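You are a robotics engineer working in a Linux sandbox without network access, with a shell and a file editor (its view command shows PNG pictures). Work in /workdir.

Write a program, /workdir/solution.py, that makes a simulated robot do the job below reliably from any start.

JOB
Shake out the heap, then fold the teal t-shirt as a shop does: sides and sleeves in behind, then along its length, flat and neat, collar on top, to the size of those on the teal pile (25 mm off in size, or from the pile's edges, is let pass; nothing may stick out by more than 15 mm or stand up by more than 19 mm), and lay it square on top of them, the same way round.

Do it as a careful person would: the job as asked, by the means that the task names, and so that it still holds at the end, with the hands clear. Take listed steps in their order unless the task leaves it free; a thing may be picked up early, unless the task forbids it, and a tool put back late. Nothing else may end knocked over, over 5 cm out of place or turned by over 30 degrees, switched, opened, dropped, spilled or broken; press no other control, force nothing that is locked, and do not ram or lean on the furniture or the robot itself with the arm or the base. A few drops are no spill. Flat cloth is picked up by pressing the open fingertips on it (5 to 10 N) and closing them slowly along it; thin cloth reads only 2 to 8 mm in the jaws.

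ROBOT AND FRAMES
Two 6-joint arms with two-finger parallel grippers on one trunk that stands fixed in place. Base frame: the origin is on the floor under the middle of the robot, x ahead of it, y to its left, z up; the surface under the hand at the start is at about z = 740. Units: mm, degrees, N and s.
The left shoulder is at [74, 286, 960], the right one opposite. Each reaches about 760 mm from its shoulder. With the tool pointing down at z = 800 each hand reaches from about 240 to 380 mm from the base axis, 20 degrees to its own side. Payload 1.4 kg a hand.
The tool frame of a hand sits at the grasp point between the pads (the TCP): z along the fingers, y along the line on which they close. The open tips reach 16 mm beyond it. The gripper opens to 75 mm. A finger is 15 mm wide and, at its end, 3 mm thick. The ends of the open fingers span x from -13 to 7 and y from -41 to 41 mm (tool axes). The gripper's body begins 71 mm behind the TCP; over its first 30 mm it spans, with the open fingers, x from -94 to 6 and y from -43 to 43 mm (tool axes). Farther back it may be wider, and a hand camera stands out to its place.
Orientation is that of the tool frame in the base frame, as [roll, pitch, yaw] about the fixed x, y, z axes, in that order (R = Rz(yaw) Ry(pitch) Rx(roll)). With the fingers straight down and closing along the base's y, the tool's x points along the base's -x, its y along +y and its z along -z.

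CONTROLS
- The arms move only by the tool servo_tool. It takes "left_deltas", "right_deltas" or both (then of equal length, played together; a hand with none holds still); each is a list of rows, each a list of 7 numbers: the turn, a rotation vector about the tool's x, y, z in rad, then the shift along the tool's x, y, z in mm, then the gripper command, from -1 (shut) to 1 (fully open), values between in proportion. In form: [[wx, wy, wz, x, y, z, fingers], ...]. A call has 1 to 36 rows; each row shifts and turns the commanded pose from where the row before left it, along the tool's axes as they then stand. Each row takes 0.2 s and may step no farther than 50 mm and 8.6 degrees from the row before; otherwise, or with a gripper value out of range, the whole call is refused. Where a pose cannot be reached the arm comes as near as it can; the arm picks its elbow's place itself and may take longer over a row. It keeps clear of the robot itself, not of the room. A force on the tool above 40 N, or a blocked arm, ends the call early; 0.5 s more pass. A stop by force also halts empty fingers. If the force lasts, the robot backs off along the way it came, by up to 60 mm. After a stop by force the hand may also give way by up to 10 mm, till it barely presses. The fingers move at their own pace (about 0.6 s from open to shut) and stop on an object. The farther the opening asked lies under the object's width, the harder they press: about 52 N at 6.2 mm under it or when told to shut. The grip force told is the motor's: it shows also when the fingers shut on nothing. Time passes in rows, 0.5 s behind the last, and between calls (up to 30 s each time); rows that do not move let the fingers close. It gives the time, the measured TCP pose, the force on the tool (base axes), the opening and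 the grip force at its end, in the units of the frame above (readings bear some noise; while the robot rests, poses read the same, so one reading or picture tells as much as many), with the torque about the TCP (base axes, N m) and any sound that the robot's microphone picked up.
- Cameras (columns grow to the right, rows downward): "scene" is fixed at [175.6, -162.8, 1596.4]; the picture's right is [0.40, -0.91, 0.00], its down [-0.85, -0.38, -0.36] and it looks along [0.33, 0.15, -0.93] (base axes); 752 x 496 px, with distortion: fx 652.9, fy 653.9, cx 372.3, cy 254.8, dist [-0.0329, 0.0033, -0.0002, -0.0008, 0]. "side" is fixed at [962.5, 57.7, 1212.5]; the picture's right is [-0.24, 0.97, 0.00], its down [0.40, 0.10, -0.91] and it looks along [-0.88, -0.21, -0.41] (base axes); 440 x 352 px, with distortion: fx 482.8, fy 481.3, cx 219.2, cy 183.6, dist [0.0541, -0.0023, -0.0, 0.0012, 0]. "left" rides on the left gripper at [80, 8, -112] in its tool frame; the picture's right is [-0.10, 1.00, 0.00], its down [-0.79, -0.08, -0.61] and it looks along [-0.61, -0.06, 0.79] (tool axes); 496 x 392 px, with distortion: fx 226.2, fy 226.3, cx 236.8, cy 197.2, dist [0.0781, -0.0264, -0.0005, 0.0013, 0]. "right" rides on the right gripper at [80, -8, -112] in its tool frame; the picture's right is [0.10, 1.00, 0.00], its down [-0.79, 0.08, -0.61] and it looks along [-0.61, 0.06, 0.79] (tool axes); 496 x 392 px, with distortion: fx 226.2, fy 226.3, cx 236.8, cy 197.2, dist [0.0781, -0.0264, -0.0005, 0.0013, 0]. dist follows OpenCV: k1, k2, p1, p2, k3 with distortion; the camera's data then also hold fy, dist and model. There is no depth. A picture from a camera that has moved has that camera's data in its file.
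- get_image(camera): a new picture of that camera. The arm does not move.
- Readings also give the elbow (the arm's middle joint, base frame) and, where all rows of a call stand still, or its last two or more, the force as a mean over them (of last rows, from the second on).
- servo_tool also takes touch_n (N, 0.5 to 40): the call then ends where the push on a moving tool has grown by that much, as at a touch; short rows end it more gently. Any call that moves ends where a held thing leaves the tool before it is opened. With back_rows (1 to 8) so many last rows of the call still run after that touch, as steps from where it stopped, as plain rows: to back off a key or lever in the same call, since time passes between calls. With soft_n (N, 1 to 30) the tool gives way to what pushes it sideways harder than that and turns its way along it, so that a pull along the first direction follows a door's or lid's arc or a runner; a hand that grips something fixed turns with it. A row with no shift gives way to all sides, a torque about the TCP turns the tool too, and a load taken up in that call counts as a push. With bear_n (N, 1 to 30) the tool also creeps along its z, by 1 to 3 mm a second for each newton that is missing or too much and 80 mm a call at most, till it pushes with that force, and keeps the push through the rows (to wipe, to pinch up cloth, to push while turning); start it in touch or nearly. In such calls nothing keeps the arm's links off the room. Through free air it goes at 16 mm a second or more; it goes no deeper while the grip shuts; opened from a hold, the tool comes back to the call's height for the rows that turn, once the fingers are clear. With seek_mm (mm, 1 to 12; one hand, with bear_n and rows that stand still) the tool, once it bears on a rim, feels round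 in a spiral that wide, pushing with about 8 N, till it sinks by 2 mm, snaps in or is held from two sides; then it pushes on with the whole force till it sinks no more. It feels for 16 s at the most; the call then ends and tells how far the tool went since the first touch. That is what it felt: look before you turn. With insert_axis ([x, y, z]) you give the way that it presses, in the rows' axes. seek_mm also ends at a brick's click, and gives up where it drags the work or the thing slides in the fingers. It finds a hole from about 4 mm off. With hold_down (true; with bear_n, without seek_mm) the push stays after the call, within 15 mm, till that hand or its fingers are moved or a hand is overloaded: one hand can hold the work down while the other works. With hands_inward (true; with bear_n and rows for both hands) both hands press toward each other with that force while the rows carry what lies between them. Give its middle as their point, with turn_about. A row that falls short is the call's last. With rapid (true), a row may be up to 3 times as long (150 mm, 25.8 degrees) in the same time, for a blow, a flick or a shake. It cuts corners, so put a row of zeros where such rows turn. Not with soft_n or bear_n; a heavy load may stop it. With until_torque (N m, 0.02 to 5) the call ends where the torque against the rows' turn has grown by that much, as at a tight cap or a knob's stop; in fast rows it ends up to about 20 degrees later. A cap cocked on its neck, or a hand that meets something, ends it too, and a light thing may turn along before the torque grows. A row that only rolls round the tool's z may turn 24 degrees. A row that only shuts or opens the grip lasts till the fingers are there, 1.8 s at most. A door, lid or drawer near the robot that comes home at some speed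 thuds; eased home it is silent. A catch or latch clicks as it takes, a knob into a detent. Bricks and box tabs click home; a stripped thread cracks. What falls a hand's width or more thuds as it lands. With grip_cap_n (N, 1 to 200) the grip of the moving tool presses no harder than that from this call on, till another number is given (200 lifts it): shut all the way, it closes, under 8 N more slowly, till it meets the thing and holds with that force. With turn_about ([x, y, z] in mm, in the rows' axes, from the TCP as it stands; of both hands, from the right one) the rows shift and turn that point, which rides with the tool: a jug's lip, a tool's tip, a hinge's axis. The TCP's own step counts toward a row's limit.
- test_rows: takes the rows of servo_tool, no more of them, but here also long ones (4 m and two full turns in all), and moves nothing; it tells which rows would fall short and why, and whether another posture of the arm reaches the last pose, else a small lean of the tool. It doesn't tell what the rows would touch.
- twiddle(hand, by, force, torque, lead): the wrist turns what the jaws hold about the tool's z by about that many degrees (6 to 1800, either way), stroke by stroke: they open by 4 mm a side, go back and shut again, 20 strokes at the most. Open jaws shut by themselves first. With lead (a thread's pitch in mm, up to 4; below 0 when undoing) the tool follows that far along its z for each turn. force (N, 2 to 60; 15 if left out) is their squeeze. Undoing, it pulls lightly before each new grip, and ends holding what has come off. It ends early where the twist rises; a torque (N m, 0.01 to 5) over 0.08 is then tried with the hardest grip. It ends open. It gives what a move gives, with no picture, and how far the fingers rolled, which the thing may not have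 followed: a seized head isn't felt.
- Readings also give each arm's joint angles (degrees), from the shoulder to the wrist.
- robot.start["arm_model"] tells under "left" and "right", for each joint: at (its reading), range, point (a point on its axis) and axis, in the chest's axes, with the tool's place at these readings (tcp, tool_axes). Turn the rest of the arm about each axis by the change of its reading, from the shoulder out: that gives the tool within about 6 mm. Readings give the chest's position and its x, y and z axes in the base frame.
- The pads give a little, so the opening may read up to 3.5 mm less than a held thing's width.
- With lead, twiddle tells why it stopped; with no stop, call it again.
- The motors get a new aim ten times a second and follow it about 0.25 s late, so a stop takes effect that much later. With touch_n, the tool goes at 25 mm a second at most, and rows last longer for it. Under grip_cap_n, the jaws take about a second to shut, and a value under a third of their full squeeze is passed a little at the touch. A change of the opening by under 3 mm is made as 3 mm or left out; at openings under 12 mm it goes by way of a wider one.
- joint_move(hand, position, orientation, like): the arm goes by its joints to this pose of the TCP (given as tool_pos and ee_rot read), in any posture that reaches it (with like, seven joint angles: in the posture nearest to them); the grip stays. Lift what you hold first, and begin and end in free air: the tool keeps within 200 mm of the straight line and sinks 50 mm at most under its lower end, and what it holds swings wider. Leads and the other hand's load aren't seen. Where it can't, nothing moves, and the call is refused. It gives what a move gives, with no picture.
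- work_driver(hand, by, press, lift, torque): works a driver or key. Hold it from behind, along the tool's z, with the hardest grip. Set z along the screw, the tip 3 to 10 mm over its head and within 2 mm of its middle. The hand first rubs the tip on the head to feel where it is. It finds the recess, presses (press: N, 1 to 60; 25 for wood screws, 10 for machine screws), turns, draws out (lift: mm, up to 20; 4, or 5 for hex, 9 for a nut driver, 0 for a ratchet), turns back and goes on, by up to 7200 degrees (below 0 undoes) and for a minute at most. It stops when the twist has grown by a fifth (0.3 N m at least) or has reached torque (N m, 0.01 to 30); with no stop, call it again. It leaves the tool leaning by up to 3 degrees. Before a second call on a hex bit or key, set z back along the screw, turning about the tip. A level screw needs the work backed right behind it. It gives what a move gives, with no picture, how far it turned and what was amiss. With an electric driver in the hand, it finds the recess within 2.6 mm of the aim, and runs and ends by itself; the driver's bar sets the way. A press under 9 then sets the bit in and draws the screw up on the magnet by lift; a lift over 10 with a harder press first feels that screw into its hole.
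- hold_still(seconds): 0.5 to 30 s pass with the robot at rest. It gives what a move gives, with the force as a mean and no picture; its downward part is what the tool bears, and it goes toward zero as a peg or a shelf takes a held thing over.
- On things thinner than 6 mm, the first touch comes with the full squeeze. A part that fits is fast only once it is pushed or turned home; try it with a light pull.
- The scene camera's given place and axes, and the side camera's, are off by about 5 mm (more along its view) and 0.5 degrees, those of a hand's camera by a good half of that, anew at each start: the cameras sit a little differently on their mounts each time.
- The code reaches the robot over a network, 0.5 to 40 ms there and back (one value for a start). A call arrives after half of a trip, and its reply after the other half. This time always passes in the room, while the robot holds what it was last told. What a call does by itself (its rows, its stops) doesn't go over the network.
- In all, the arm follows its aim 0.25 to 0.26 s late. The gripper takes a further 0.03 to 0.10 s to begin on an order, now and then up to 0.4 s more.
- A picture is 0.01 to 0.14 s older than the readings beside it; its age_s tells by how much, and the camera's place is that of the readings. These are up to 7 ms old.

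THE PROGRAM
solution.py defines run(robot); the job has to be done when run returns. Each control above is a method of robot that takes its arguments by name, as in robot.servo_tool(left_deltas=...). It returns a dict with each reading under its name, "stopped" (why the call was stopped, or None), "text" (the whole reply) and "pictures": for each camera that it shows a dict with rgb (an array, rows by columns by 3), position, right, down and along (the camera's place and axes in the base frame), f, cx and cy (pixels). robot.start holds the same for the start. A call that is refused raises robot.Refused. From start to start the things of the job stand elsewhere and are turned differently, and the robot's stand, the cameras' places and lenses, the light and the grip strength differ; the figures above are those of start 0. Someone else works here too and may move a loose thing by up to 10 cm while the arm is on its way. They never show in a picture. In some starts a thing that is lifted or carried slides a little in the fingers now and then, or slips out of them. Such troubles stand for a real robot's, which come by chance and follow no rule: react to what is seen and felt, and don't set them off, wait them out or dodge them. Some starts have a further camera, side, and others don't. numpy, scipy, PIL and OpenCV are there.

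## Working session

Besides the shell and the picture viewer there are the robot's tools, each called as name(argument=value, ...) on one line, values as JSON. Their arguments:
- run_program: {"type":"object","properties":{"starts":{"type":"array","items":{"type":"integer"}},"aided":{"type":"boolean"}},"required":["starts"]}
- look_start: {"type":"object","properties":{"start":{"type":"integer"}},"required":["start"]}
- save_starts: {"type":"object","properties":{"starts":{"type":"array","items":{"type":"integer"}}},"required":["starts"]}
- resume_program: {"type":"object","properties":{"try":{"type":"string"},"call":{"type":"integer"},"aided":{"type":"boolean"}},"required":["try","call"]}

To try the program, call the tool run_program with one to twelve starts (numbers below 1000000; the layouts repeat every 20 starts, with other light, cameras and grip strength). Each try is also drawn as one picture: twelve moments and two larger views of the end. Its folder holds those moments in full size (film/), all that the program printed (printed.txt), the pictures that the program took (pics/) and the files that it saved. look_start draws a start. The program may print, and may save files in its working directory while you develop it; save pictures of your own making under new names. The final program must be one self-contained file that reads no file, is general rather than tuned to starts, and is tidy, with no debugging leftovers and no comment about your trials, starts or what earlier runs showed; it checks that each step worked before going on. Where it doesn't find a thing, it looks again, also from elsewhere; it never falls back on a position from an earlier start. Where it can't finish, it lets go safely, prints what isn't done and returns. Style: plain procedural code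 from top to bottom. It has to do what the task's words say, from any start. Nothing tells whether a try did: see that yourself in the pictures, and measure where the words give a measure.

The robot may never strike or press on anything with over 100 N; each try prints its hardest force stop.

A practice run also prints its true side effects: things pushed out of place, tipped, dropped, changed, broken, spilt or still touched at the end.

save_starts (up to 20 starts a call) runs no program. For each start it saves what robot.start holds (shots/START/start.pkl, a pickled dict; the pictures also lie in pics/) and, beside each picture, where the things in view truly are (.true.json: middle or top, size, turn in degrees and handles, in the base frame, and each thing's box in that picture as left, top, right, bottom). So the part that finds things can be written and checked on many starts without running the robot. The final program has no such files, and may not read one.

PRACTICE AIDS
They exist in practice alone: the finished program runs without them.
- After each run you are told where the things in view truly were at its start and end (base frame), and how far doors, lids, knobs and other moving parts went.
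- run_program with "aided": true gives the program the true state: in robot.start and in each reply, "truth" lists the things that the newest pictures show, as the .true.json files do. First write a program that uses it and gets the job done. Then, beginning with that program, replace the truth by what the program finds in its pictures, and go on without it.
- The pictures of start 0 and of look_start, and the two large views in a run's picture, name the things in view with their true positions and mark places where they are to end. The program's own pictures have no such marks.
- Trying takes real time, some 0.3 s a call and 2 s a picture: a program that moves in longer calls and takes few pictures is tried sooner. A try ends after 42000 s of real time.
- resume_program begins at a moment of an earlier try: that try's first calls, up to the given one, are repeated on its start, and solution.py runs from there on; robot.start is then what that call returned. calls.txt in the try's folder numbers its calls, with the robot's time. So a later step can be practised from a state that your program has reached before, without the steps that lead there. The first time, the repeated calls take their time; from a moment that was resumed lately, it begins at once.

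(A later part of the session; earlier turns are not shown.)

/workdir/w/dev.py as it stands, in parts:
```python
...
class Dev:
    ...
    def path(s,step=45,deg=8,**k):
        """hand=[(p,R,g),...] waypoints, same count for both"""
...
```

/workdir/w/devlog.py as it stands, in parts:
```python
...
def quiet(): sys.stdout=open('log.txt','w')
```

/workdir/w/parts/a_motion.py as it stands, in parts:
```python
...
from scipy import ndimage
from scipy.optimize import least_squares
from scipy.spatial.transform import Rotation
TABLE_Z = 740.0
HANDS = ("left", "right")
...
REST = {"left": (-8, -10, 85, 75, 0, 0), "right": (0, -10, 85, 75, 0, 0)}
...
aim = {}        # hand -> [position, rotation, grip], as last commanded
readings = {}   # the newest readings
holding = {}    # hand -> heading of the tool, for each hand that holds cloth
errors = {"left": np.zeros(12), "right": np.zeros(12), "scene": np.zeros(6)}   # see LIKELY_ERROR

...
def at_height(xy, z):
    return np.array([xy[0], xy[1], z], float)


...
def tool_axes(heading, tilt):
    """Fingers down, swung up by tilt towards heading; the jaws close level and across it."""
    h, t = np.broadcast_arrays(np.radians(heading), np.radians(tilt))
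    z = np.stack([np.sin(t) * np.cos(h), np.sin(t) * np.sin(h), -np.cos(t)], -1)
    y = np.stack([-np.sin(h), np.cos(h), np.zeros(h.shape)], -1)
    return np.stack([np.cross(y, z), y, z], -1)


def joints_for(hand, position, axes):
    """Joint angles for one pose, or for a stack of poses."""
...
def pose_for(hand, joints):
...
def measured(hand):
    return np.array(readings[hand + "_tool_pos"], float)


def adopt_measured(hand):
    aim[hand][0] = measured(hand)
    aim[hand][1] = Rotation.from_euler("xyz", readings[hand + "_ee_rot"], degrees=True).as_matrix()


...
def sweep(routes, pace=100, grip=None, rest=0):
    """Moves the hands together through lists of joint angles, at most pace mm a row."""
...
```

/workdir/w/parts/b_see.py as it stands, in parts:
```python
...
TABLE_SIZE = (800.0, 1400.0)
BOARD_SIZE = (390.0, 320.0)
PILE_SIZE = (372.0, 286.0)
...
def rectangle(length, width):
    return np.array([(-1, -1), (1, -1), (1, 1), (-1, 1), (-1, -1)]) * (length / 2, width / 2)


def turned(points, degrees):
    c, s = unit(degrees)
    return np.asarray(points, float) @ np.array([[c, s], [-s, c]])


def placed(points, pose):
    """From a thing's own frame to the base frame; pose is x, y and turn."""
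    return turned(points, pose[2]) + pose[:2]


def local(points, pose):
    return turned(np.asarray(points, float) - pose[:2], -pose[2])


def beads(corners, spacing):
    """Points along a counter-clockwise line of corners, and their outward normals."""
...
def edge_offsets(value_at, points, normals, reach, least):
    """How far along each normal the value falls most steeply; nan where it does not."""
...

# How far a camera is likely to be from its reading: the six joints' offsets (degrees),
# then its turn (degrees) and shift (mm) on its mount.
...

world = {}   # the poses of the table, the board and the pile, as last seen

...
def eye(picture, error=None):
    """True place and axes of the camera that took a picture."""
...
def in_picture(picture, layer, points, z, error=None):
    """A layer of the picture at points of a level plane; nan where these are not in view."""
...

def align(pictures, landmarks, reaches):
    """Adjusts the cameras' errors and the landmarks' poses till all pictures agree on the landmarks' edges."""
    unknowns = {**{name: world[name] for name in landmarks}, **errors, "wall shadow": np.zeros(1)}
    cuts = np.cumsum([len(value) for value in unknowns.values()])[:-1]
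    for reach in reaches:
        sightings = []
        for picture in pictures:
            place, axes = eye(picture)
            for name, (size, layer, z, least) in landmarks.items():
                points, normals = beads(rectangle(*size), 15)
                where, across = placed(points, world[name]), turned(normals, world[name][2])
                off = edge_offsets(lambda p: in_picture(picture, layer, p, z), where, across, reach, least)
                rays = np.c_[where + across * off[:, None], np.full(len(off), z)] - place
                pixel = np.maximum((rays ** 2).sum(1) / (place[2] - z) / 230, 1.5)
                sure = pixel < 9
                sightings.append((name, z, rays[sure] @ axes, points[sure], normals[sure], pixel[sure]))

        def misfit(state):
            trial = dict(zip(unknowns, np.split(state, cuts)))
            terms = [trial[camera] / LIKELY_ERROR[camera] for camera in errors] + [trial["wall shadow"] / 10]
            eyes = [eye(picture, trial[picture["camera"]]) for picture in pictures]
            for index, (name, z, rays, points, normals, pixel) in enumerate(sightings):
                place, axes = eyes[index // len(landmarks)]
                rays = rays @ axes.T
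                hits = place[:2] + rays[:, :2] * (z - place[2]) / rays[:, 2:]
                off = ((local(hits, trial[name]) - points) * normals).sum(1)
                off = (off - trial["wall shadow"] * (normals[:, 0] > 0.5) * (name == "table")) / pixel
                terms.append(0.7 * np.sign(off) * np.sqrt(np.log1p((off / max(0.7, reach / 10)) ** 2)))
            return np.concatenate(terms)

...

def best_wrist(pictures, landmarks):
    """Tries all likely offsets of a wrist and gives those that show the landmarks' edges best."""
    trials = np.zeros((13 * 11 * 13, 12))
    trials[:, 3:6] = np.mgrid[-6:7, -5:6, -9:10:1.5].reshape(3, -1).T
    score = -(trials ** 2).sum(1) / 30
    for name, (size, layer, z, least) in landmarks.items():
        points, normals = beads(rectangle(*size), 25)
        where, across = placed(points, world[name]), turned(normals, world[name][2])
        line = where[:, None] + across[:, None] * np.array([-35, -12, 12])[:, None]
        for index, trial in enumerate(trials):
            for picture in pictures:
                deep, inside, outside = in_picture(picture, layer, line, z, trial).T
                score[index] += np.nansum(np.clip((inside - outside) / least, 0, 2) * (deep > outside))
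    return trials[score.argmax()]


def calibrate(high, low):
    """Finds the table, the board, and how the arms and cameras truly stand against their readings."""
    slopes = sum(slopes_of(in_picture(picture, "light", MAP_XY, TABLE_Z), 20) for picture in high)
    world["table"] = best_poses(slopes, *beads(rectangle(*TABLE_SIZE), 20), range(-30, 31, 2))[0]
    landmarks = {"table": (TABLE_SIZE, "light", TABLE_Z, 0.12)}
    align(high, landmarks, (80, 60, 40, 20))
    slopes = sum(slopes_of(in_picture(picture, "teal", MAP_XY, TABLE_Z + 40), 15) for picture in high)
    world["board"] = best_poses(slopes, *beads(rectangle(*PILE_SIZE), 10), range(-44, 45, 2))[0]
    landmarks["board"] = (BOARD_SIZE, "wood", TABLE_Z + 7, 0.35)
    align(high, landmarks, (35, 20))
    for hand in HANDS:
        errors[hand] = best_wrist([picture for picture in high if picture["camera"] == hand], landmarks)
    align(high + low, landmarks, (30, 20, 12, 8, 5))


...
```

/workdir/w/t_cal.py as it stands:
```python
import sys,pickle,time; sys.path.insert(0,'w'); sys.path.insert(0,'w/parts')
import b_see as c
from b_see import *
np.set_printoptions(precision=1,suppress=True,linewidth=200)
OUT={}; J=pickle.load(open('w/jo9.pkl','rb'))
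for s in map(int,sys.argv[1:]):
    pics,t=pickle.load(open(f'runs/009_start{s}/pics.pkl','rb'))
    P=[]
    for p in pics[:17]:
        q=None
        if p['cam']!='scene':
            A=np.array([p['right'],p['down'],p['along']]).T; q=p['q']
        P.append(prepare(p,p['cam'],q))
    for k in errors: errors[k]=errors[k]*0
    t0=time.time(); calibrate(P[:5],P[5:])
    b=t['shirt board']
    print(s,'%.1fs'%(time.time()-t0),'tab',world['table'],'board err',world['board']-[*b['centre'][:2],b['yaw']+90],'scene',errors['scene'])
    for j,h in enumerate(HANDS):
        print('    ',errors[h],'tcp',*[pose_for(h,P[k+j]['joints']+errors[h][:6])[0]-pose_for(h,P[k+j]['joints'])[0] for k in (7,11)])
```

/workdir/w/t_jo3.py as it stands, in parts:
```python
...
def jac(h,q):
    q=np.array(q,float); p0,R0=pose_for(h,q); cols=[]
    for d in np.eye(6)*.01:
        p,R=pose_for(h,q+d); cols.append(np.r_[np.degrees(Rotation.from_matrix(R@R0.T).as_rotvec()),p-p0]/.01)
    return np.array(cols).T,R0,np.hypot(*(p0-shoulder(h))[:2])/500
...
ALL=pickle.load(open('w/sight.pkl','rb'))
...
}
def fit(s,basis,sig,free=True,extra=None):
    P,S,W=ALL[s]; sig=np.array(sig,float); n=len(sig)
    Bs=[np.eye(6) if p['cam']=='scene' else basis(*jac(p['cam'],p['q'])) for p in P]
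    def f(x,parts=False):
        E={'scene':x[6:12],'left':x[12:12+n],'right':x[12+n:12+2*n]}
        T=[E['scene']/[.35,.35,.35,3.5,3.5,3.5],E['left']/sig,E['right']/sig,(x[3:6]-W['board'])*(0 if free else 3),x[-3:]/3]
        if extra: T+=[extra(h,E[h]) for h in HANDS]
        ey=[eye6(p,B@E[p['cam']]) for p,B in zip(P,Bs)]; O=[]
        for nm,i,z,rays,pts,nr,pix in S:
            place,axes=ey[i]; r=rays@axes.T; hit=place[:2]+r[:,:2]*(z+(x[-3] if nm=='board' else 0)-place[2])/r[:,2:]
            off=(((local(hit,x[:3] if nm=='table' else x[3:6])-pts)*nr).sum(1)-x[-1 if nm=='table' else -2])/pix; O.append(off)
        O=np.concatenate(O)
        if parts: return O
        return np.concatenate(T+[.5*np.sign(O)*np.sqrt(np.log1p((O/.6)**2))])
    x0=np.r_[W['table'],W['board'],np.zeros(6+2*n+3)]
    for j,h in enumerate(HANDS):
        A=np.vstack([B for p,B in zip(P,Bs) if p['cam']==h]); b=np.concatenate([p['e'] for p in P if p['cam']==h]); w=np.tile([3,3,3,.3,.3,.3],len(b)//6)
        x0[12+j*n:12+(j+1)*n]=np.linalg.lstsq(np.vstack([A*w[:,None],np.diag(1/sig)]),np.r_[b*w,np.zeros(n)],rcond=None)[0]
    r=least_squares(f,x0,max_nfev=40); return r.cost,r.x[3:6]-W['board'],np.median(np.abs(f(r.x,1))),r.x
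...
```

```bash
cd /workdir; cat > w/t_jo4.py <<'E'
import sys; sys.path.insert(0,'w')
from t_jo3 import *
TY=[joints_for('right',np.array([x,-300,z]),tool_axes(0,t)) for x,z,t in ((350,780,0),(500,780,0),(650,780,30),(450,1000,30))]
JT=np.vstack([jac('right',q)[0][3:] for q in TY])
def tq(q):
    l,e,p=np.radians([q[1],q[1]+q[2]-13.76,q[1]+q[2]+q[3]])
    return np.sin(l),np.sin(e),np.sin(p)
M={'j':(lambda B,R,r:np.c_[B,np.kron(np.eye(2),R)],[2,2,2,3,3,3,.4,.4,.4,2.5,2.5,2.5]),
   'js':(lambda B,R,r:np.c_[B,np.kron(np.eye(2),R),B[:,1]*(r-.8),B[:,2]*(r-.8)],[2,2,2,3,3,3,.4,.4,.4,2.5,2.5,2.5,1,1])}
m=sys.argv[1]
for sg in (3,6,12):
    R=[fit(s,*M[m],extra=lambda h,e:JT@e[:6]/sg/2) for s in ALL]
    print(m,sg,'cost',np.array([r[0] for r in R]).round(),'\n  berr',np.array([np.hypot(*r[1][:2]) for r in R]),'med %.2f'%np.mean([r[2] for r in R]),'bias',np.mean([r[3][-3:] for r in R],0))
n=len(M[m][1])
R=[fit(s,*M[m],free=False,extra=lambda h,e:JT@e[:6]/6/2) for s in ALL]
print('fixed cost',np.array([r[0] for r in R]).round())
A=np.array([r[3][12+j*n:12+(j+1)*n] for r in R for j in (0,1)]); 
if m=='j':
    for a in A: print(a,(JT@a[:6]))
    print(np.corrcoef(A[:,:6].T))
print('mean',A.mean(0),'std',A.std(0)); print('scene',np.array([r[3][6:12] for r in R]).std(0))
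E
python3 w/t_jo4.py j > w/o1 & python3 w/t_jo4.py js > w/o2; wait; cat w/o1 w/o2
```

```text
j 3 cost [ 48.  72.  51.  53. 110.  75.  71.  57.  54.  40.  69.  44.] 
  berr [ 4.   9.5  9.6  2.5  3.2 16.6  7.4  5.5  2.1  1.1  3.   6.4] med 0.19 bias [-1.1  1.1  0. ]
j 6 cost [46. 64. 41. 52. 91. 60. 63. 45. 52. 39. 59. 39.] 
  berr [ 5.3 11.5 12.   2.4  5.5 16.1  7.3  7.8  3.   1.1  7.2 10. ] med 0.19 bias [-1.1  0.8  0. ]
j 12 cost [46. 61. 38. 52. 84. 55. 60. 40. 52. 39. 55. 38.] 
  berr [ 6.  12.2 12.9  2.3  6.9 15.6  6.8  8.9  3.8  1.2  9.3 11.5] med 0.19 bias [-1.1  0.7  0. ]
fixed cost [50. 74. 44. 53. 94. 80. 68. 50. 54. 40. 63. 45.]
[-0.2  0.1 -0.8  0.8  0.3 -1.8  0.1 -0.3 -0.   0.5 -0.7 -0.5] [ 1.7 -1.3  1.9  0.5 -1.7  2.3  0.2 -2.2  1.9 -0.2 -1.6  2.5]
[-0.2 -0.4  0.3 -0.6  0.8 -0.8  0.3  0.2 -0.   0.4  0.2 -5.3] [ 1.8  0.8  0.6  2.2  0.2  1.4  2.3 -0.4  3.1  1.1  0.4  1.7]
[-0.2 -1.2  1.2 -0.9  0.1 -1.5  0.1 -0.6 -0.  -2.7 -0.8 -1.6] [-0.5 -1.7  2.2  1.3 -2.2  4.3  1.8 -2.6  6.8 -1.6 -2.   2.5]
[-0.4  2.  -1.1  1.   0.7 -1.1 -0.4 -0.2 -0.  -3.2  0.6 -2.6] [ -3.   -1.1  -6.1  -4.8  -2.2 -10.4  -5.2  -3.3 -15.6   1.4  -1.8  -8.4]
[-0.4 -0.2  0.1  1.2  0.6  7.2 -0.3 -0.1  0.1 -4.9  1.8 -3. ] [-5.   5.2  1.7 -4.9  4.1  2.2 -4.6  3.  -0.2 -5.3  4.5 -0.9]
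[-0.4  0.7 -0.9  3.9 -0.2 -1.5 -0.1  0.1 -0.  -0.8 -0.8  0.5] [-11.7  -3.8   2.1 -13.2  -4.9   1.3 -13.1  -5.9  -6.9 -11.6  -4.5  -4.5]
[-0.   1.  -1.1  1.1  1.  -2.5 -0.2 -0.1 -0.  -8.4 -0.1  0.6] [-0.1  0.8 -1.5 -1.8  0.7 -3.2 -2.3  0.6 -5.8  0.5  0.8 -2.1]
[-0.5  0.   0.3 -0.9  2.2 -1.2  0.1  0.1 -0.  -0.1  0.3 -1.3] [ 1.1  3.1 -1.7  1.6  1.8 -2.1  1.7  0.6 -1.   2.2  2.2 -0.9]
[-0.2  2.8 -3.9  7.4  0.2 -1.8  0.7 -0.1 -0.  -1.4 -0.9 -0.6] [-12.2  -1.9   1.9 -18.4  -2.4  -1.9 -19.4  -2.9 -16.7 -12.7  -2.2  -6.4]
[ 1.1 -2.8  2.1 -0.5 -1.   3.3  0.4 -0.5  0.1  2.4 -0.7 -4.9] [-4.3  5.3  7.7 -0.9  8.3 13.1  0.3 11.2 16.7 -8.3  7.3  6.6]
[ 0.7 -1.4  0.5  0.8  0.8  1.9  0.3 -0.4  0.1 -2.2 -0.  -3.7] [-2.5  7.2  6.  -1.7  9.   9.1 -1.3 10.8  9.9 -6.1  8.4  5. ]
[ 2.   4.1 -2.4  3.  -3.3 -4.3  0.1 -1.  -0.  -3.3 -2.8  0.2] [ -8.   -2.8 -10.8 -11.9   2.5 -19.2 -12.8   7.7 -30.8   0.1   0.7 -16.4]
[ 0.  -2.1  2.2 -2.8 -1.2  0.4 -0.  -0.5 -0.   1.2  2.  -1.8] [ 2.8 -3.   2.5  6.3 -3.   6.   7.  -2.9 12.6  1.3 -3.   5. ]
[ 0.9  2.6 -1.1  0.6 -0.5  1.8 -0.4 -0.7  0.1 -3.  -1.5 -0.6] [ -3.2   4.8  -9.3  -4.9   7.3 -15.2  -5.4   9.8 -20.9   3.5   6.5 -11.6]
[ 0.8  1.3 -0.3  2.3 -1.9 -1.  -0.1  0.4  0.   0.9 -1.4  2.3] [-11.2  -2.1  -3.6 -11.8   0.1  -6.8 -11.6   2.3 -14.5  -6.9  -0.6  -9.8]
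[ 0.1 -0.3 -0.4 -1.2 -0.   2.7  0.2 -0.2  0.1  1.   0.1 -5.5] [9.  2.4 1.3 8.3 2.6 2.4 7.9 2.7 6.8 6.4 2.5 5.9]
[ 0.5 -0.1  0.3 -0.6 -1.2 -5.4  0.2 -0.4 -0.1  1.2  1.1 -2.4] [ 0.9 -5.1 -0.7  1.4 -3.7 -0.7  1.4 -2.3  0.3  1.3 -4.2 -0.1]
[ 0.6  0.8 -1.6  1.6 -1.6  0.3  0.  -0.3  0.   1.3 -1.8 -3.9] [ 1.6 -1.1  1.1 -0.9  0.5  0.4 -1.5  2.2 -1.8  0.  -0.   1.3]
[-0.5  0.5 -1.3  0.7  1.2  2.8  0.2  0.   0.  -2.   1.5 -2. ] [4.3 3.1 1.1 2.3 1.8 0.9 1.7 0.5 0.8 2.3 2.2 2.8]
[ 0.3  0.4 -0.1  0.1 -1.2  3.7  0.4 -0.3  0.2 -4.3 -4.  -2.1] [-0.7  1.1 -1.3 -1.   1.9 -2.1 -1.   2.8 -3.1  0.2  1.6 -1.8]
[-0.5 -0.2 -0.2 -0.1  1.2  2.3 -0.1  0.3  0.1 -2.4 -3.3 -1.7] [ 2.4  2.7  1.2  2.   1.3  1.8  1.9 -0.   2.9  1.1  1.8  2.4]
[-0.6  1.3 -0.8  3.1 -0.3  5.2 -0.3 -0.6  0.1 -4.4 -0.2  2.2] [-11.7   0.1  -1.8 -13.   -1.3  -4.5 -12.9  -2.8 -13.1  -8.7  -0.9  -8.4]
[-0.6  0.5 -1.5  1.9  2.  -0.7  0.2 -0.  -0.   2.   0.4 -1.6] [ 1.2  2.3  2.8 -1.1  0.8  2.9 -1.7 -0.6  0.9 -1.4  1.3  2.8]
[ 0.1  0.8 -1.   2.2 -0.8  1.7  0.5 -0.3  0.  -3.8  0.5  0.8] [-5.  -0.5  0.3 -6.6 -0.3 -0.9 -6.8 -0.1 -5.7 -4.7 -0.4 -2.8]
[[ 1.   0.2  0.   0.  -0.8 -0.2]
 [ 0.2  1.  -0.9  0.7 -0.2 -0.3]
 [ 0.  -0.9  1.  -0.8  0.   0.2]
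 [ 0.   0.7 -0.8  1.  -0.1 -0.1]
 [-0.8 -0.2  0.  -0.1  1.   0.2]
 [-0.2 -0.3  0.2 -0.1  0.2  1. ]]
mean [ 0.1  0.4 -0.5  1.  -0.1  0.4  0.1 -0.2  0.  -1.5 -0.4 -1.6] std [0.6 1.5 1.3 2.  1.3 2.9 0.3 0.3 0.1 2.6 1.5 2.1]
scene [0.2 0.3 0.4 2.4 1.5 2.8]
js 3 cost [ 47.  69.  48.  48. 104.  72.  66.  52.  47.  39.  68.  43.] 
  berr [ 3.8  9.5  9.   3.2  3.6 16.6  7.5  3.5  1.8  1.7  1.5  6.7] med 0.18 bias [-1.2  1.3  0. ]
js 6 cost [45. 62. 40. 47. 85. 59. 60. 40. 46. 39. 58. 38.] 
  berr [ 5.  11.4 11.5  3.   4.3 16.2  7.5  5.7  3.2  1.7  7.4 11. ] med 0.18 bias [-1.1  0.8  0. ]
js 12 cost [45. 60. 37. 46. 77. 54. 58. 36. 46. 38. 54. 36.] 
  berr [ 5.7 12.3 12.7  2.9  5.8 15.8  7.2  6.8  4.2  1.7 10.2 13. ] med 0.17 bias [-1.1  0.7  0. ]
fixed cost [49. 71. 42. 48. 87. 79. 65. 43. 48. 40. 61. 44.]
mean [ 0.2  0.3 -0.3  0.9 -0.1  0.5  0.  -0.2  0.  -1.4 -0.4 -1.6  0.5  0.1] std [0.6 1.6 1.4 2.1 1.3 2.8 0.2 0.3 0.1 2.3 1.5 1.9 0.8 0.5]
scene [0.2 0.2 0.3 2.1 1.5 3. ]
```

```bash
cd /workdir; sed -i 's/def fit(s,basis,sig,free=True,extra=None):/def fit(s,basis,sig,free=True,extra=None,wt=.5,use=None):/; s/\[.5\*np.sign(O)/[wt*np.sign(O)/; s/    P,S,W=ALL\[s\]; sig=/    P,S,W=ALL[s]; S=[x for x in S if use is None or x[1] in use]; sig=/' w/t_jo3.py
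cat > w/t_jo5.py <<'E'
import sys; sys.path.insert(0,'w')
from t_jo3 import *
def basis(B,R,r): return np.c_[B@[0,1,-.9,1.45,0,0],B@[-.4,0,0,0,1,0],B,np.kron(np.eye(2),R)]
for use in ([None] if sys.argv[1]=='a' else [range(5)]):
  for wt in (.4,.15):
    for sg in (.2,.5):
        R=[fit(s,basis,[1.6,1.5,sg*.7,sg*.7,sg,sg*1.5,sg,3,.3,.3,.3,2,2,2],wt=wt,use=use) for s in ALL]
        print(use,wt,sg,'berr',np.array([np.hypot(*r[1][:2]) for r in R]),'med %.2f'%np.mean([r[2] for r in R]),'mean',np.mean([r[1] for r in R],0),'bias',np.mean([r[3][-3:] for r in R],0))
for s in ALL:
    pics,t=pickle.load(open(f'runs/009_start{s}/pics.pkl','rb')); print(t['shirt board']['centre'][2],end=' ')
E
python3 w/t_jo5.py a > w/o1 & python3 w/t_jo5.py b > w/o2; wait; cat w/o1 w/o2
```

```text
None 0.4 0.2 berr [ 1.7  4.5  3.7  3.9  4.1 15.1  5.4  2.6  2.7  1.5  3.8  3.9] med 0.21 mean [-2.6 -0.4  0. ] bias [-1.9  1.1  0. ]
None 0.4 0.5 berr [ 3.5  8.6  5.   2.9  4.9 15.2  7.2  4.7  2.5  1.   5.4  7.4] med 0.20 mean [-3.3 -0.6 -0.1] bias [-1.6  1.   0. ]
None 0.15 0.2 berr [ 2.3  3.4  3.5  3.9  3.6 16.2  4.9  2.9  4.   3.7  6.1  5.9] med 0.30 mean [-2.2  0.4  0.1] bias [-0.7  1.2  0. ]
None 0.15 0.5 berr [ 2.6  3.6  3.9  3.2  1.9 15.7  7.1  3.7  3.3  3.4  5.9  5.4] med 0.28 mean [-2.7  0.2  0.1] bias [-0.7  1.1  0. ]
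744.0 744.0 744.0 744.0 744.0 744.0 744.0 744.0 744.0 744.0 744.0 744.0 range(0, 5) 0.4 0.2 berr [ 3.7  9.6  5.7  4.9  1.  16.5  6.2  5.2  4.4  2.1  5.9  5.9] med 0.14 mean [-3.3 -0.2 -0.2] bias [-0.4  0.7  0. ]
range(0, 5) 0.4 0.5 berr [ 4.5  9.4  7.5  4.   0.4 15.5  5.8  6.2  4.   2.1  6.4  6.3] med 0.13 mean [-3.1 -0.2 -0.2] bias [-0.3  0.7  0. ]
range(0, 5) 0.15 0.2 berr [ 3.6  2.7  4.9  4.4  0.5 16.5  6.3  4.6  4.   1.4  5.4  5.2] med 0.18 mean [-2.6 -0.2 -0.1] bias [-0.1  0.6  0. ]
range(0, 5) 0.15 0.5 berr [ 3.9  3.5  6.3  3.8  0.3 16.7  6.   5.5  3.5  1.6  5.3  5. ] med 0.18 mean [-1.8 -0.4 -0. ] bias [-0.   0.6  0. ]
744.0 744.0 744.0 744.0 744.0 744.0 744.0 744.0 744.0 744.0 744.0 744.0 
```

```bash
cd /workdir; python3 - <<'E'
s=open('w/parts/b_see.py').read()
old=s[s.index("# How far a camera is likely"):s.index("world = {}")]
new='''# A camera's error is the six joints' offsets (degrees; none for the fixed camera), then its turn
# (degrees) and shift (mm) on its mount. The large offsets turn the tool but hardly move its tip.
TOOL_TURNS = np.array([(0, 1.6, -1.45, 2.3, 0, 0), (-0.6, 0, 0, 0, 1.5, 0), (0, 0, 0, 0, 0, 3)]) @ np.eye(6, 12)
HAND_SPREAD = TOOL_TURNS.T @ TOOL_TURNS + np.diag([0.2, 0.2, 0.3, 0.4, 0.3, 0.3, 0.3, 0.3, 0.3, 2, 2, 2]) ** 2
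LIKELY_ERROR = {"left": np.linalg.cholesky(HAND_SPREAD), "right": np.linalg.cholesky(HAND_SPREAD),
                "scene": np.diag([0.35, 0.35, 0.35, 3.5, 3.5, 3.5])}

'''
s=s.replace(old,new)
s=s.replace('''terms = [trial[camera] / LIKELY_ERROR[camera] for camera in errors] + [trial["wall shadow"] / 10]''','''terms = [np.linalg.solve(LIKELY_ERROR[camera], trial[camera]) for camera in errors]
            terms.append(trial["wall shadow"] / 10)''')
s=s.replace("terms.append(0.7 * np.sign","terms.append(0.4 * np.sign")
s=s.replace('''    trials = np.zeros((13 * 11 * 13, 12))
    trials[:, 3:6] = np.mgrid[-6:7, -5:6, -9:10:1.5].reshape(3, -1).T
    score = -(trials ** 2).sum(1) / 30
''','''    sizes = np.mgrid[-3.2:3.3:0.4, -3:3.1:0.6, -3:3.1:0.5].reshape(3, -1).T
    sizes = sizes[np.linalg.norm(sizes, axis=1) < 3.6]
    trials, score = sizes @ TOOL_TURNS, -(sizes ** 2).sum(1) / 4
''')
open('w/parts/b_see.py','w').write(s)
s=open('w/t_cal.py').read()
s=s.replace("calibrate(P[:5],P[5:])","calibrate(P[:5],[])").replace("    for j,h in","    pickle.dump((dict(world),dict(errors)),open(f'w/cal_{s}.pkl','wb'))\n    for j,h in")
open('w/t_cal.py','w').write(s)
E
python3 w/t_cal.py 20 21 22 24 25 27 > w/o1 & python3 w/t_cal.py 29 32 33 34 38 39 > w/o2; wait; cat w/o1 w/o2 | cut -c1-130
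```

```text
20 18.1s tab [ 554.3 -426.4  -14.9] board err [-0.1  3.3  0. ] scene [ 0.2  0.1  0.2 -0.2 -1.9  1.4]
     [-0.  -0.  -0.   0.  -0.  -1.4  0.  -0.  -0.  -0.2  0.2 -0.2] tcp [-0.5 -1.2  0.1] [-0.1 -1.4  0. ]
     [-0.2 -0.5  0.4 -0.7  0.8 -0.5 -0.2 -0.  -0.  -0.3  1.4 -0.8] tcp [1.5 0.8 1.9] [ 1.5 -0.1  4.9]
21 19.5s tab [ 525.2 -391.1   -8.4] board err [-14.    0.5   0.2] scene [-0.   0.4  0.2  2.   0.1 -0.1]
     [ 0.6 -0.1 -0.   0.  -2.  -1.2 -0.1  0.2  0.1  0.5  0.8 -0.7] tcp [-0.6 -2.7  0.5] [ 0.1 -0.2  0.6]
     [ 0.1  2.6 -2.2  3.8 -0.   0.1 -0.1  0.   0.  -0.2  1.   0.6] tcp [-7.8 -0.3 -6.8] [ -8.4   0.5 -22.4]
22 21.5s tab [ 556.7 -366.3   -3.9] board err [-9.5 -8.8  0.8] scene [ 0.3 -0.1 -0.1 -1.1 -2.2 -1.1]
     [ 0.   0.9 -0.8  1.3 -0.6  6.6  0.1  0.1  0.1  0.3 -0.4 -0.4] tcp [-0.5  3.7 -2.2] [-2.3  4.1 -7.1]
     [ 0.3  2.8 -2.4  4.1 -0.7 -1.5  0.   0.   0.   0.  -0.1  0.8] tcp [-7.7 -2.4 -7.4] [ -9.   -1.  -24.2]
24 16.4s tab [ 530.6 -422.2  -12.3] board err [-4.6 -0.1 -0.5] scene [-0.3  0.   0.2 -0.1  1.2 -0.6]
     [ 0.   0.5 -0.3  0.4  0.2 -1.9 -0.1  0.2  0.1  1.   1.3  1.5] tcp [-1.3 -0.5 -2.1] [-0.9 -0.5 -4.7]
     [-0.7 -0.2  0.1 -0.2  2.  -0.6 -0.1 -0.  -0.1  0.6  0.9 -0.4] tcp [0.3 0.6 0.8] [ 0.6 -2.5  1.7]
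25 24.2s tab [ 521.9 -403.    -8.6] board err [-0.3 -1.7 -0.3] scene [-0.   0.  -0.1  0.1  0.4  0.1]
     [ 0.2  4.  -3.4  5.7 -0.4 -0.5  0.1 -0.1 -0.1 -0.1 -0.8  1.2] tcp [-11.3   1.6 -10.3] [-12.5   2.2 -33.7]
     [ 0.3 -0.9  0.7 -1.1 -0.8  3.  -0.   0.   0.   0.7  0.6 -0.9] tcp [1.3 2.1 3. ] [2.  3.3 8.2]
27 15.8s tab [ 522.8 -416.7  -12.2] board err [-16.7  -1.9   0.3] scene [ 0.1  0.1  0.   0.7 -0.6 -0.2]
     [ 0.   0.  -0.   0.1  0.   2.8 -0.   0.1  0.1  0.2  0.6 -0.3] tcp [0.7 2.1 0. ] [-0.1  2.3 -0.1]
     [ 0.5  3.2 -2.8  4.8 -1.3 -4.2  0.   0.1  0.   0.2  0.1  0.4] tcp [-8.1 -4.7 -8.1] [-10.6  -2.4 -27.2]
29 19.5s tab [ 528.5 -385.4   -7.6] board err [-9.5  1.7 -0.7] scene [-0.1  0.2  0.3  1.5  0.2  2.2]
     [ 0.8 -1.1  0.9 -1.5 -2.3  0.2 -0.2  0.2  0.1  0.5  1.1 -0.9] tcp [ 2.8 -1.3  3.4] [3.2 2.3 9.8]
     [-0.3  1.5 -1.4  2.3  1.1  1.5 -0.1 -0.  -0.   0.2  1.5 -0.4] tcp [-4.8  1.6 -3.4] [ -4.5   0.5 -12.2]
32 18.7s tab [ 652.8 -154.9   14.2] board err [ 6.9 -3.3  0.3] scene [-0.5 -0.3  0.2 -1.8  2.1  1.4]
     [ 0.8  2.2 -2.   3.1 -1.7 -1.   0.4 -0.1 -0.1  0.1 -1.2 -0.3] tcp [-5.5  0.2 -5.3] [ -5.6   3.3 -17.7]
     [-0.2 -1.7  1.6 -2.7  0.6  2.4 -0.  -0.1  0.  -0.9  0.7  0.7] tcp [4.6 3.1 4.5] [ 5.2  2.2 15. ]
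33 23.7s tab [ 644.4 -205.1    9.5] board err [-11.2  -5.   -0.4] scene [-0.2  0.1  0.2  0.7  0.6  0.2]
     [ 0.5 -0.4  0.3 -0.5 -1.6 -4.9 -0.4  0.1 -0.   0.9  1.7 -0.8] tcp [-0.2 -5.1  1.6] [ 1.3 -3.1  4. ]
     [ 0.5  0.7 -0.7  1.5 -1.2  0.5 -0.1  0.1  0.   1.1  0.8 -1. ] tcp [-3.3 -0.3 -1.4] [-3.4  1.9 -6.4]
34 17.6s tab [ 647.5 -172.4   12.4] board err [-4.4 -0.1 -0.4] scene [-0.   0.4  0.1  1.9 -0.   0.1]
     [-0.4 -0.  -0.  -0.1  0.8  2.9 -0.1  0.  -0.   1.3  0.5 -0.8] tcp [1.2 1.4 0.6] [ 0.1 -0.4  1.1]
     [ 0.1  0.1 -0.1  0.2 -0.1  3.4 -0.  -0.   0.  -0.4  0.5  0.5] tcp [-1.3  2.8 -0.5] [-0.4  3.3 -1.1]
38 21.3s tab [ 638.8 -220.8   10.4] board err [ 4.7 -2.6  0.2] scene [-0.   0.2 -0.   0.7  0.  -2.5]
     [-0.3 -0.6  0.7 -1.1  0.8  2.5  0.1 -0.1 -0.1 -0.1  0.2  1.1] tcp [2.5 1.6 1.3] [1.7 0.5 5.1]
     [-0.2  2.4 -2.   3.4  0.5  5.  -0.   0.   0.1 -0.1  0.2  0.6] tcp [-7.8  2.9 -6.1] [ -7.    2.6 -20.2]
39 16.5s tab [ 654.9 -182.6   11.6] board err [-13.8  -5.2  -0.2] scene [-0.2  0.3  0.1  1.6  0.9  1.8]
     [-0.6  0.7 -0.7  1.2  1.3 -0.5  0.   0.1  0.   0.9  0.8 -1.8] tcp [-2.3 -0.6 -0.9] [-2.6 -3.3 -4.9]
     [ 0.4  2.1 -2.   3.5 -1.1  2.2 -0.1  0.1  0.1  1.1  0.8 -1.2] tcp [-7.6  0.2 -4.7] [ -7.7   2.5 -17.9]
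```

```bash
cd /workdir; python3 - <<'E'
s=open('w/parts/b_see.py').read()
s=s.replace(''', **errors, "wall shadow": np.zeros(1)}''',''', **errors}''')
s=s.replace('''            terms.append(trial["wall shadow"] / 10)\n''','')
s=s.replace('''                off = ((local(hits, trial[name]) - points) * normals).sum(1)
                off = (off - trial["wall shadow"] * (normals[:, 0] > 0.5) * (name == "table")) / pixel
''','''                off = ((local(hits, trial[name]) - points) * normals).sum(1) / pixel
''')
s=s.replace('''                sure = pixel < 9
''','''                shaded = (normals[:, 0] > 0.5) & (name == "table")   # the wall's shadow blurs the far edge
                sure = (pixel < 9) & ~(shaded & (reach < 25))
''')
s=s.replace('''(BOARD_SIZE, "wood", TABLE_Z + 7, 0.35)''','''(BOARD_SIZE, "wood", TABLE_Z + 5, 0.35)''').replace("BOARD_SIZE = (390.0, 320.0)","BOARD_SIZE = (392.0, 322.0)")
open('w/parts/b_see.py','w').write(s)
s=open('w/t_cal.py').read()
s=s.replace("calibrate(P[:5],[])","calibrate(P[:5],P[5:int(os.environ.get('N',5))])").replace("import sys,","import os,sys,")
open('w/t_cal.py','w').write(s)
E
export OMP_NUM_THREADS=1; python3 w/t_cal.py 20 21 22 24 25 27 > w/o1 & python3 w/t_cal.py 29 32 33 34 38 39 > w/o2; wait; cat w/o1 w/o2 | grep tab | cut -c1-130; export N=17;  python3 w/t_cal.py 20 21 22 24 25 27 > w/o1 & python3 w/t_cal.py 29 32 33 34 38 39 > w/o2; wait; cat w/o1 w/o2 | grep tab | cut -c1-130
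```

```text
20 10.9s tab [ 556.  -424.8  -14.7] board err [1.2 2.7 0.1] scene [ 0.3 -0.   0.2 -0.6 -1.9  1. ]
21 10.6s tab [ 527.5 -388.9   -8.3] board err [-12.9  -0.6   0.2] scene [ 0.   0.3  0.2  1.6  0.  -0.2]
22 15.0s tab [ 546.2 -372.    -4.2] board err [-16.5  -3.8   0.5] scene [ 0.3 -0.5  0.1 -3.1 -1.9 -0.7]
24 9.9s tab [ 531.9 -422.6  -12.3] board err [-3.8 -2.2 -0.5] scene [-0.2  0.1  0.2 -0.   0.7 -0.5]
25 13.8s tab [ 526.6 -401.1   -8.6] board err [ 1.  -0.7  0.1] scene [ 0.1  0.2 -0.1  1.1 -0.5  0.2]
27 10.0s tab [ 503.2 -424.9  -12.5] board err [-25.7  -1.2  -0.2] scene [-0.3  0.4 -0.   2.7  2.1 -1.1]
29 10.4s tab [ 529.8 -384.1   -7.6] board err [-8.4  0.4 -0.6] scene [-0.1  0.2  0.3  1.1  0.1  1.8]
32 11.9s tab [ 650.9 -157.6   14.2] board err [ 5.9 -7.   0.3] scene [-0.5 -0.2  0.1 -1.2  2.5  1.1]
33 11.0s tab [ 646.2 -201.3    9.3] board err [-5.8 -4.7 -0.8] scene [-0.1  0.   0.2  0.1  0.1  0. ]
34 10.5s tab [ 649.  -172.2   12.4] board err [-2.5 -0.7 -0.5] scene [-0.   0.3  0.2  1.4  0.2 -0.5]
38 8.8s tab [ 638.6 -218.8   10.3] board err [ 6.  -2.4  0.2] scene [-0.   0.1 -0.   0.2  0.  -2.9]
39 9.8s tab [ 655.7 -180.1   11.6] board err [-12.1  -5.4  -0.3] scene [-0.2  0.2  0.1  1.2  0.7  1.6]
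20 13.7s tab [ 555.7 -423.6  -14.5] board err [0.8 1.5 0.3] scene [ 0.3  0.   0.2 -0.2 -2.1  1. ]
21 14.4s tab [ 534.  -383.3   -8. ] board err [-8.7 -2.8  0.3] scene [ 0.2  0.2  0.2  1.  -0.9 -0.1]
22 14.4s tab [ 554.2 -364.7   -4.1] board err [-9.9 -5.   0.2] scene [ 0.4 -0.1  0.  -1.1 -2.7 -0.7]
24 15.2s tab [ 532.9 -420.1  -11.8] board err [-2.8 -0.4  0. ] scene [-0.3 -0.1 -0.  -0.4  1.5 -0.6]
25 15.8s tab [ 525.  -393.7   -7.9] board err [3.4 1.  0.3] scene [ 0.2 -0.2 -0.3 -1.3 -0.8 -0.4]
27 19.7s tab [ 521.6 -407.6  -11.6] board err [-14.   -2.5   0.2] scene [-0.1  0.3  0.1  1.6  0.8 -0.6]
29 14.5s tab [ 532.9 -384.2   -7.4] board err [-5.9 -0.1 -0.8] scene [-0.   0.1  0.2  1.  -0.2  1.8]
32 15.9s tab [ 651.8 -154.9   14.1] board err [5.2 0.4 0.2] scene [-0.6 -0.4  0.2 -2.7  3.3  1.1]
33 15.5s tab [ 644.9 -201.3    9.8] board err [-3.8 -1.3 -0.1] scene [-0.1  0.  -0.   0.2  0.4  0. ]
34 15.1s tab [ 648.3 -168.8   12.6] board err [-2.   1.6 -0.2] scene [-0.1  0.2  0.   1.4  0.6 -0.6]
38 15.9s tab [ 632.8 -211.3   10.3] board err [-1.1  6.2  0.3] scene [-0.2 -0.2  0.  -1.6  1.4 -3.4]
39 16.7s tab [ 655.1 -174.6   11.8] board err [-9.7 -1.4 -0.1] scene [-0.2  0.  -0.1  0.2  1.2  0.1]
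```

```bash
cd /workdir; python3 - <<'E'
s=open('w/parts/b_see.py').read()
old=s[s.index("def align("):s.index("def best_wrist(")]
new='''def sightings(picture, landmarks, reach):
    """Rays to where a picture shows the landmarks' edges, with the points of the edges that they belong to."""
    place, axes = eye(picture)
    for name, (size, layer, z, least) in landmarks.items():
        points, normals = beads(rectangle(*size), 12)
        where, across = placed(points, world[name]), turned(normals, world[name][2])
        off = edge_offsets(lambda p: in_picture(picture, layer, p, z), where, across, reach, least)
        rays = np.c_[where + across * off[:, None], np.full(len(off), z)] - place
        pixel = np.maximum((rays ** 2).sum(1) / (place[2] - z) / 230, 1.2)
        shaded = (normals[:, 0] > 0.5) & (name == "table")   # the wall's shadow blurs the far edge
        sure = pixel < 9
        yield name, z, rays[sure] @ axes, points[sure], normals[sure], (pixel + 12 * shaded)[sure]


def align(pictures, landmarks, reaches):
    """Adjusts the cameras' errors and the landmarks' poses till all pictures agree on the landmarks' edges."""
    unknowns = {**errors, **{name: world[name] for name in landmarks}}
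    state = np.concatenate(list(unknowns.values()))
    cuts = np.cumsum([len(value) for value in unknowns.values()])[:-1]
    prior = block_diag(*[np.linalg.inv(SPREAD[camera]) for camera in errors], np.zeros((3 * len(landmarks),) * 2))

    def misfit(values):
        trial, terms = dict(zip(unknowns, np.split(values, cuts))), []
        for picture, edges in zip(pictures, seen):
            place, axes = eye(picture, trial[picture["camera"]])
            for name, z, rays, points, normals, pixel in edges:
                rays = rays @ axes.T
                hits = place[:2] + rays[:, :2] * (z - place[2]) / rays[:, 2:]
                terms.append(((local(hits, trial[name]) - points) * normals).sum(1) / pixel)
        return np.concatenate(terms)

    for reach in reaches:
        seen = [list(sightings(picture, landmarks, reach)) for picture in pictures]
        off = misfit(state)
        slopes = np.array([misfit(state + nudge) - off for nudge in 0.01 * np.eye(len(state))]).T / 0.01
        step = np.zeros(len(state))
        for tolerance in np.geomspace(reach / 3, max(0.5, reach / 12), 12):
            weighted = slopes.T * 0.3 / tolerance ** 2 / (1 + ((off + slopes @ step) / tolerance) ** 2)
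            step = -np.linalg.solve(weighted @ slopes + prior + 1e-6 * np.eye(len(state)),
                                    weighted @ off + prior @ state)
        state = state + step
        for name, value in zip(unknowns, np.split(state, cuts)):
            (errors if name in errors else world)[name] = value


'''
s=s.replace(old,new)
old=s[s.index("LIKELY_ERROR = {"):s.index("world = {}")]
s=s.replace(old,'''SPREAD = {"left": HAND_SPREAD, "right": HAND_SPREAD, "scene": np.diag([0.35, 0.35, 0.35, 3.5, 3.5, 3.5]) ** 2}

''')
s=s.replace("(0, 1.6, -1.45, 2.3, 0, 0)","(0, 1.5, -1.7, 2.3, 0, 0)").replace("[0.2, 0.2, 0.3, 0.4, 0.3,","[0.2, 0.4, 0.4, 0.5, 0.4,")
s=s.replace("(30, 20, 12, 8, 5))","(30, 25, 20, 12, 8, 6, 6))")
open('w/parts/b_see.py','w').write(s)
s=open('w/parts/a_motion.py').read()
s=s.replace("from scipy.optimize","from scipy.linalg import block_diag\nfrom scipy.optimize").replace("see LIKELY_ERROR","see SPREAD")
open('w/parts/a_motion.py','w').write(s)
E
export OMP_NUM_THREADS=1; export N=17;  python3 w/t_cal.py 20 21 22 24 25 27 > w/o1 & python3 w/t_cal.py 29 32 33 34 38 39 > w/o2; wait; cat w/o1 w/o2 | cut -c1-130
```

```text
20 6.0s tab [ 555.8 -422.4  -14.6] board err [1.3 1.4 0.3] scene [ 0.2  0.1  0.3 -0.6 -2.9  2.3]
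     [-0.1  0.3 -0.8  0.7  0.3 -1.8 -0.2 -0.  -0.  -0.6  0.5 -0.9] tcp [-0.  -0.8  1.3] [-0.2 -1.   0.1]
     [-0.1 -0.1 -0.1 -0.4  0.9 -0.7  0.2 -0.2 -0.1  0.4  2.7 -3.4] tcp [2.4 2.1 1.4] [1.8 1.6 3.3]
21 5.9s tab [ 527.6 -385.6   -8.3] board err [-14.   -2.5  -0.3] scene [ 0.   0.4  0.6  1.9 -0.5  2. ]
     [-0.9 -0.9  1.6 -1.3  0.2 -1.3 -0.5  0.2  0.2 -1.1  3.8 -4.9] tcp [-2.3 -6.2 -1. ] [ -0.8 -10.3   2.3]
     [-0.6  0.5 -0.5  2.6  0.5 -0.6  0.   0.3  0.2  1.1  1.2  2.7] tcp [-8.5 -4.4 -0.9] [-7.2 -6.7 -8.7]
22 5.9s tab [ 549.7 -362.4   -4.4] board err [-12.9  -4.4  -0.5] scene [ 0.3  0.4  0.1  2.6 -1.2 -0. ]
     [-0.6  0.2 -0.2  1.3  0.4  7.4 -0.   0.3  0.2  2.   5.5 -0.3] tcp [-2.7  2.9 -0.7] [-4.1  0.3 -4.3]
     [-0.2  2.4 -3.2  5.6 -0.1 -1.   0.   0.1  0.2 -1.9 -0.9  0.1] tcp [-9.8 -3.5 -1. ] [-10.8  -4.  -17.8]
24 6.0s tab [ 532.9 -420.6  -11.8] board err [-3.1  0.2 -0. ] scene [-0.3 -0.  -0.1 -0.5  1.3  0.3]
     [-0.2  0.7 -0.8  1.   0.8 -2.5 -0.1  0.2  0.1  0.   5.   5.8] tcp [-1.6 -0.9 -1.3] [-1.5 -2.  -5. ]
     [-0.7 -0.2  0.5 -0.6  2.2 -1.   0.  -0.2 -0.2  1.3  0.5 -1.1] tcp [ 0.2  1.1 -0.7] [ 0.7 -1.9  0.4]
25 5.7s tab [ 526.7 -394.2   -7.9] board err [3.3 2.1 0.4] scene [ 0.2 -0.1 -0.7 -1.3 -0.6 -0.3]
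     [ 0.   4.9 -5.6  7.6  0.2 -2.2 -0.1 -0.6 -0.4 -2.4  1.7  4.3] tcp [-9.8  0.4 -6. ] [-12.8   0.3 -32.3]
     [ 0.5 -1.2  1.  -1.4 -0.3  2.4  0.1 -0.1 -0.1  1.1  3.  -0.9] tcp [1.3 4.3 3.7] [ 2.   6.3 10.2]
27 5.8s tab [ 516.8 -409.3  -11.8] board err [-16.1   0.2   0.4] scene [-0.3  0.4  0.3  1.5  1.8 -0.5]
     [-0.6 -0.2 -0.1  0.8  0.9  2.1 -0.3 -0.1 -0.1  0.   5.  -2.7] tcp [-2.5  0.4  1.7] [-2.7 -2.3  0.7]
     [ 0.8  2.6 -2.8  5.3 -1.7 -4.3 -0.2  0.   0.1 -3.4  2.3 -0.4] tcp [-10.   -4.2  -4. ] [-12.1  -0.5 -21.9]
29 6.2s tab [ 528.3 -388.7   -7.9] board err [-9.6 -1.6 -0.9] scene [-0.   0.3  0.7  2.  -0.9  5. ]
     [-0.5 -2.3  2.8 -3.  -1.   0.3 -0.6  0.2  0.   1.9 -0.4 -4.5] tcp [ 0.4 -6.4  2.9] [ 1.9 -8.7 13.5]
     [-0.6  0.6 -0.6  1.7  0.8  1.1 -0.3  0.1  0.2 -1.2  1.6  2.1] tcp [-4.9 -1.3 -1.1] [-4.  -3.4 -6.6]
32 6.0s tab [ 656.1 -151.    14.3] board err [10.4  0.8  0.3] scene [-0.5 -0.5  0.2 -3.9  1.8  3.2]
     [ 1.3  2.4 -2.2  3.2 -1.6 -0.8  0.3  0.  -0.   0.1 -1.7  0.9] tcp [-4.7  4.4 -5.7] [ -5.2  10.1 -18.8]
     [-0.5 -1.4  1.7 -3.8  0.8  1.7 -0.2  0.1  0.2 -1.7  1.9  2.4] tcp [8.8 1.6 2.2] [ 8.4 -0.8 13.9]
33 5.7s tab [ 643.7 -202.2    9.8] board err [-3.6 -2.8 -0.3] scene [ 0.2  0.6  0.   3.2 -1.  -0.3]
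     [ 0.2 -0.5  0.8 -0.8 -1.2 -5.5 -0.3 -0.1 -0.3  1.5  0.4 -2.2] tcp [-1.6 -6.1 -0.5] [ 0.5 -5.5  1.6]
     [ 0.5  0.6 -0.7  1.4 -1.7  0.3 -0.6 -0.1  0.  -1.6  0.4 -4.8] tcp [-2.5 -1.8 -0.6] [-2.9  0.5 -4.9]
34 6.0s tab [ 648.1 -167.9   12.5] board err [-1.8  0.4 -0.3] scene [-0.   0.3  0.1  1.3  0.3 -0.9]
     [-0.5  0.6 -1.1  0.5  1.1  2.9 -0.  -0.1 -0.1  1.6  2.7 -2.1] tcp [3.3 1.6 0.7] [ 1.  -0.1 -0.4]
     [ 0.4  0.5 -0.4  0.5 -1.3  3.7 -0.4 -0.5 -0.1 -2.9  2.9  0.6] tcp [-1.6  1.9 -1.3] [-1.   3.9 -3.6]
38 5.8s tab [ 628.  -214.1   10. ] board err [-7.2  4.  -0.2] scene [-0.3 -0.1  0.3 -2.8  2.9 -6.3]
     [-0.5 -0.4  0.7 -0.5  1.   2.6  0.   0.   0.1 -1.5  2.5 -0.3] tcp [-0.2  1.7 -0.5] [-0.5 -0.3  0.6]
     [-0.1  2.6 -2.2  4.4 -0.4  5.9 -0.3 -0.  -0.   1.   2.3  2.4] tcp [-11.6   1.3  -6.7] [-10.3   1.7 -23.9]
39 6.0s tab [ 653.3 -174.8   11.7] board err [-10.7  -3.8  -0.3] scene [-0.2  0.1 -0.1  0.3  1.6 -1.8]
     [-1.   0.7 -1.   1.5  1.8 -0.6 -0.  -0.  -0.   0.1  0.4 -4.4] tcp [-2.4 -1.8 -0. ] [-3.1 -6.2 -4.4]
     [-0.2  0.9 -1.   3.3 -0.9  1.9 -0.2 -0.1 -0.  -0.5  0.9  1.7] tcp [-9.8 -3.7 -1. ] [ -8.4  -3.9 -10.9]
```

```bash
cd /workdir; cat > solution.py <<'E'
import sys; sys.path.insert(0,'/workdir/w'); sys.path.insert(0,'/workdir/w/parts')
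import a_motion as c, devlog, pickle
from a_motion import *
def run(r):
    devlog.quiet(); R=c.robot=devlog.Tap(r,c); readings.update(r.start); pics=[]
    q0={h:r.start[h+'_joint angles'] for h in HANDS}
    for h in HANDS: aim[h]=[None,None,1.0]; adopt_measured(h)
    sweep({h:[joints_for(h,at_height(aim[h][0],max(aim[h][0][2],1000)),aim[h][1]),REST[h]] for h in HANDS},grip=-1)
    R.get_image(camera='right')
    sweep({'right':[(-16,24,60,82,-24,-110)]}); R.get_image(camera='right')
    b=R.truth['shirt board']; ctr=np.array(b['centre']); rng=np.random.default_rng(1); Q=[]
    corners=np.array([ctr+Rotation.from_euler('z',b['yaw']+90,degrees=True).apply([a*195,d*160,0]) for a in (-1,0,1) for d in (-1,0,1)])
    while len(Q)<28:
        q=rng.uniform([-50,-30,30,0,-45,-110],[50,80,140,83,45,110]); p,A=pose_for('right',q)
        if not(880<p[2]<1150 and p[0]>290 and A[2,2]<-.5): continue
        cam=p+A@[80,-8,-112]; d=(corners-cam)@A; z=d@[-.61,.06,.79]; x=d@[.1,1,0]/z; y=d@[-.79,.08,-.61]/z
        ok=(z>0)&(abs(x)<1)&(abs(y)<.8)&(y<.4)&(y<-.22+np.maximum(abs(x)-.08,0)*1.5)
        if ok[[0,2,6,8]].sum()>=2 and ok.sum()>=6 and cam[0]>200 and cam[2]>900: Q.append(q)
    Q.sort(key=lambda q:q[5])
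    for q in Q:
        try:
            up=joints_for('right',*aim['right'][:2])
            sweep({'right':[q]},rest=2)
        except Trouble as e: print('T',e); continue
        p=dict(R.get_image(camera='right')['pictures']['right']); p['q']=joints_for('right',*aim['right'][:2]); p['qr']=readings['right_joint angles']; p['tcp']=measured('right'); p['rot']=readings['right_ee_rot']; p['b']=R.truth['shirt board']; pics.append(p)
    pickle.dump((pics,q0,r.start['arm_model']),open('pics.pkl','wb'))
E
```

```text
(no output)
```

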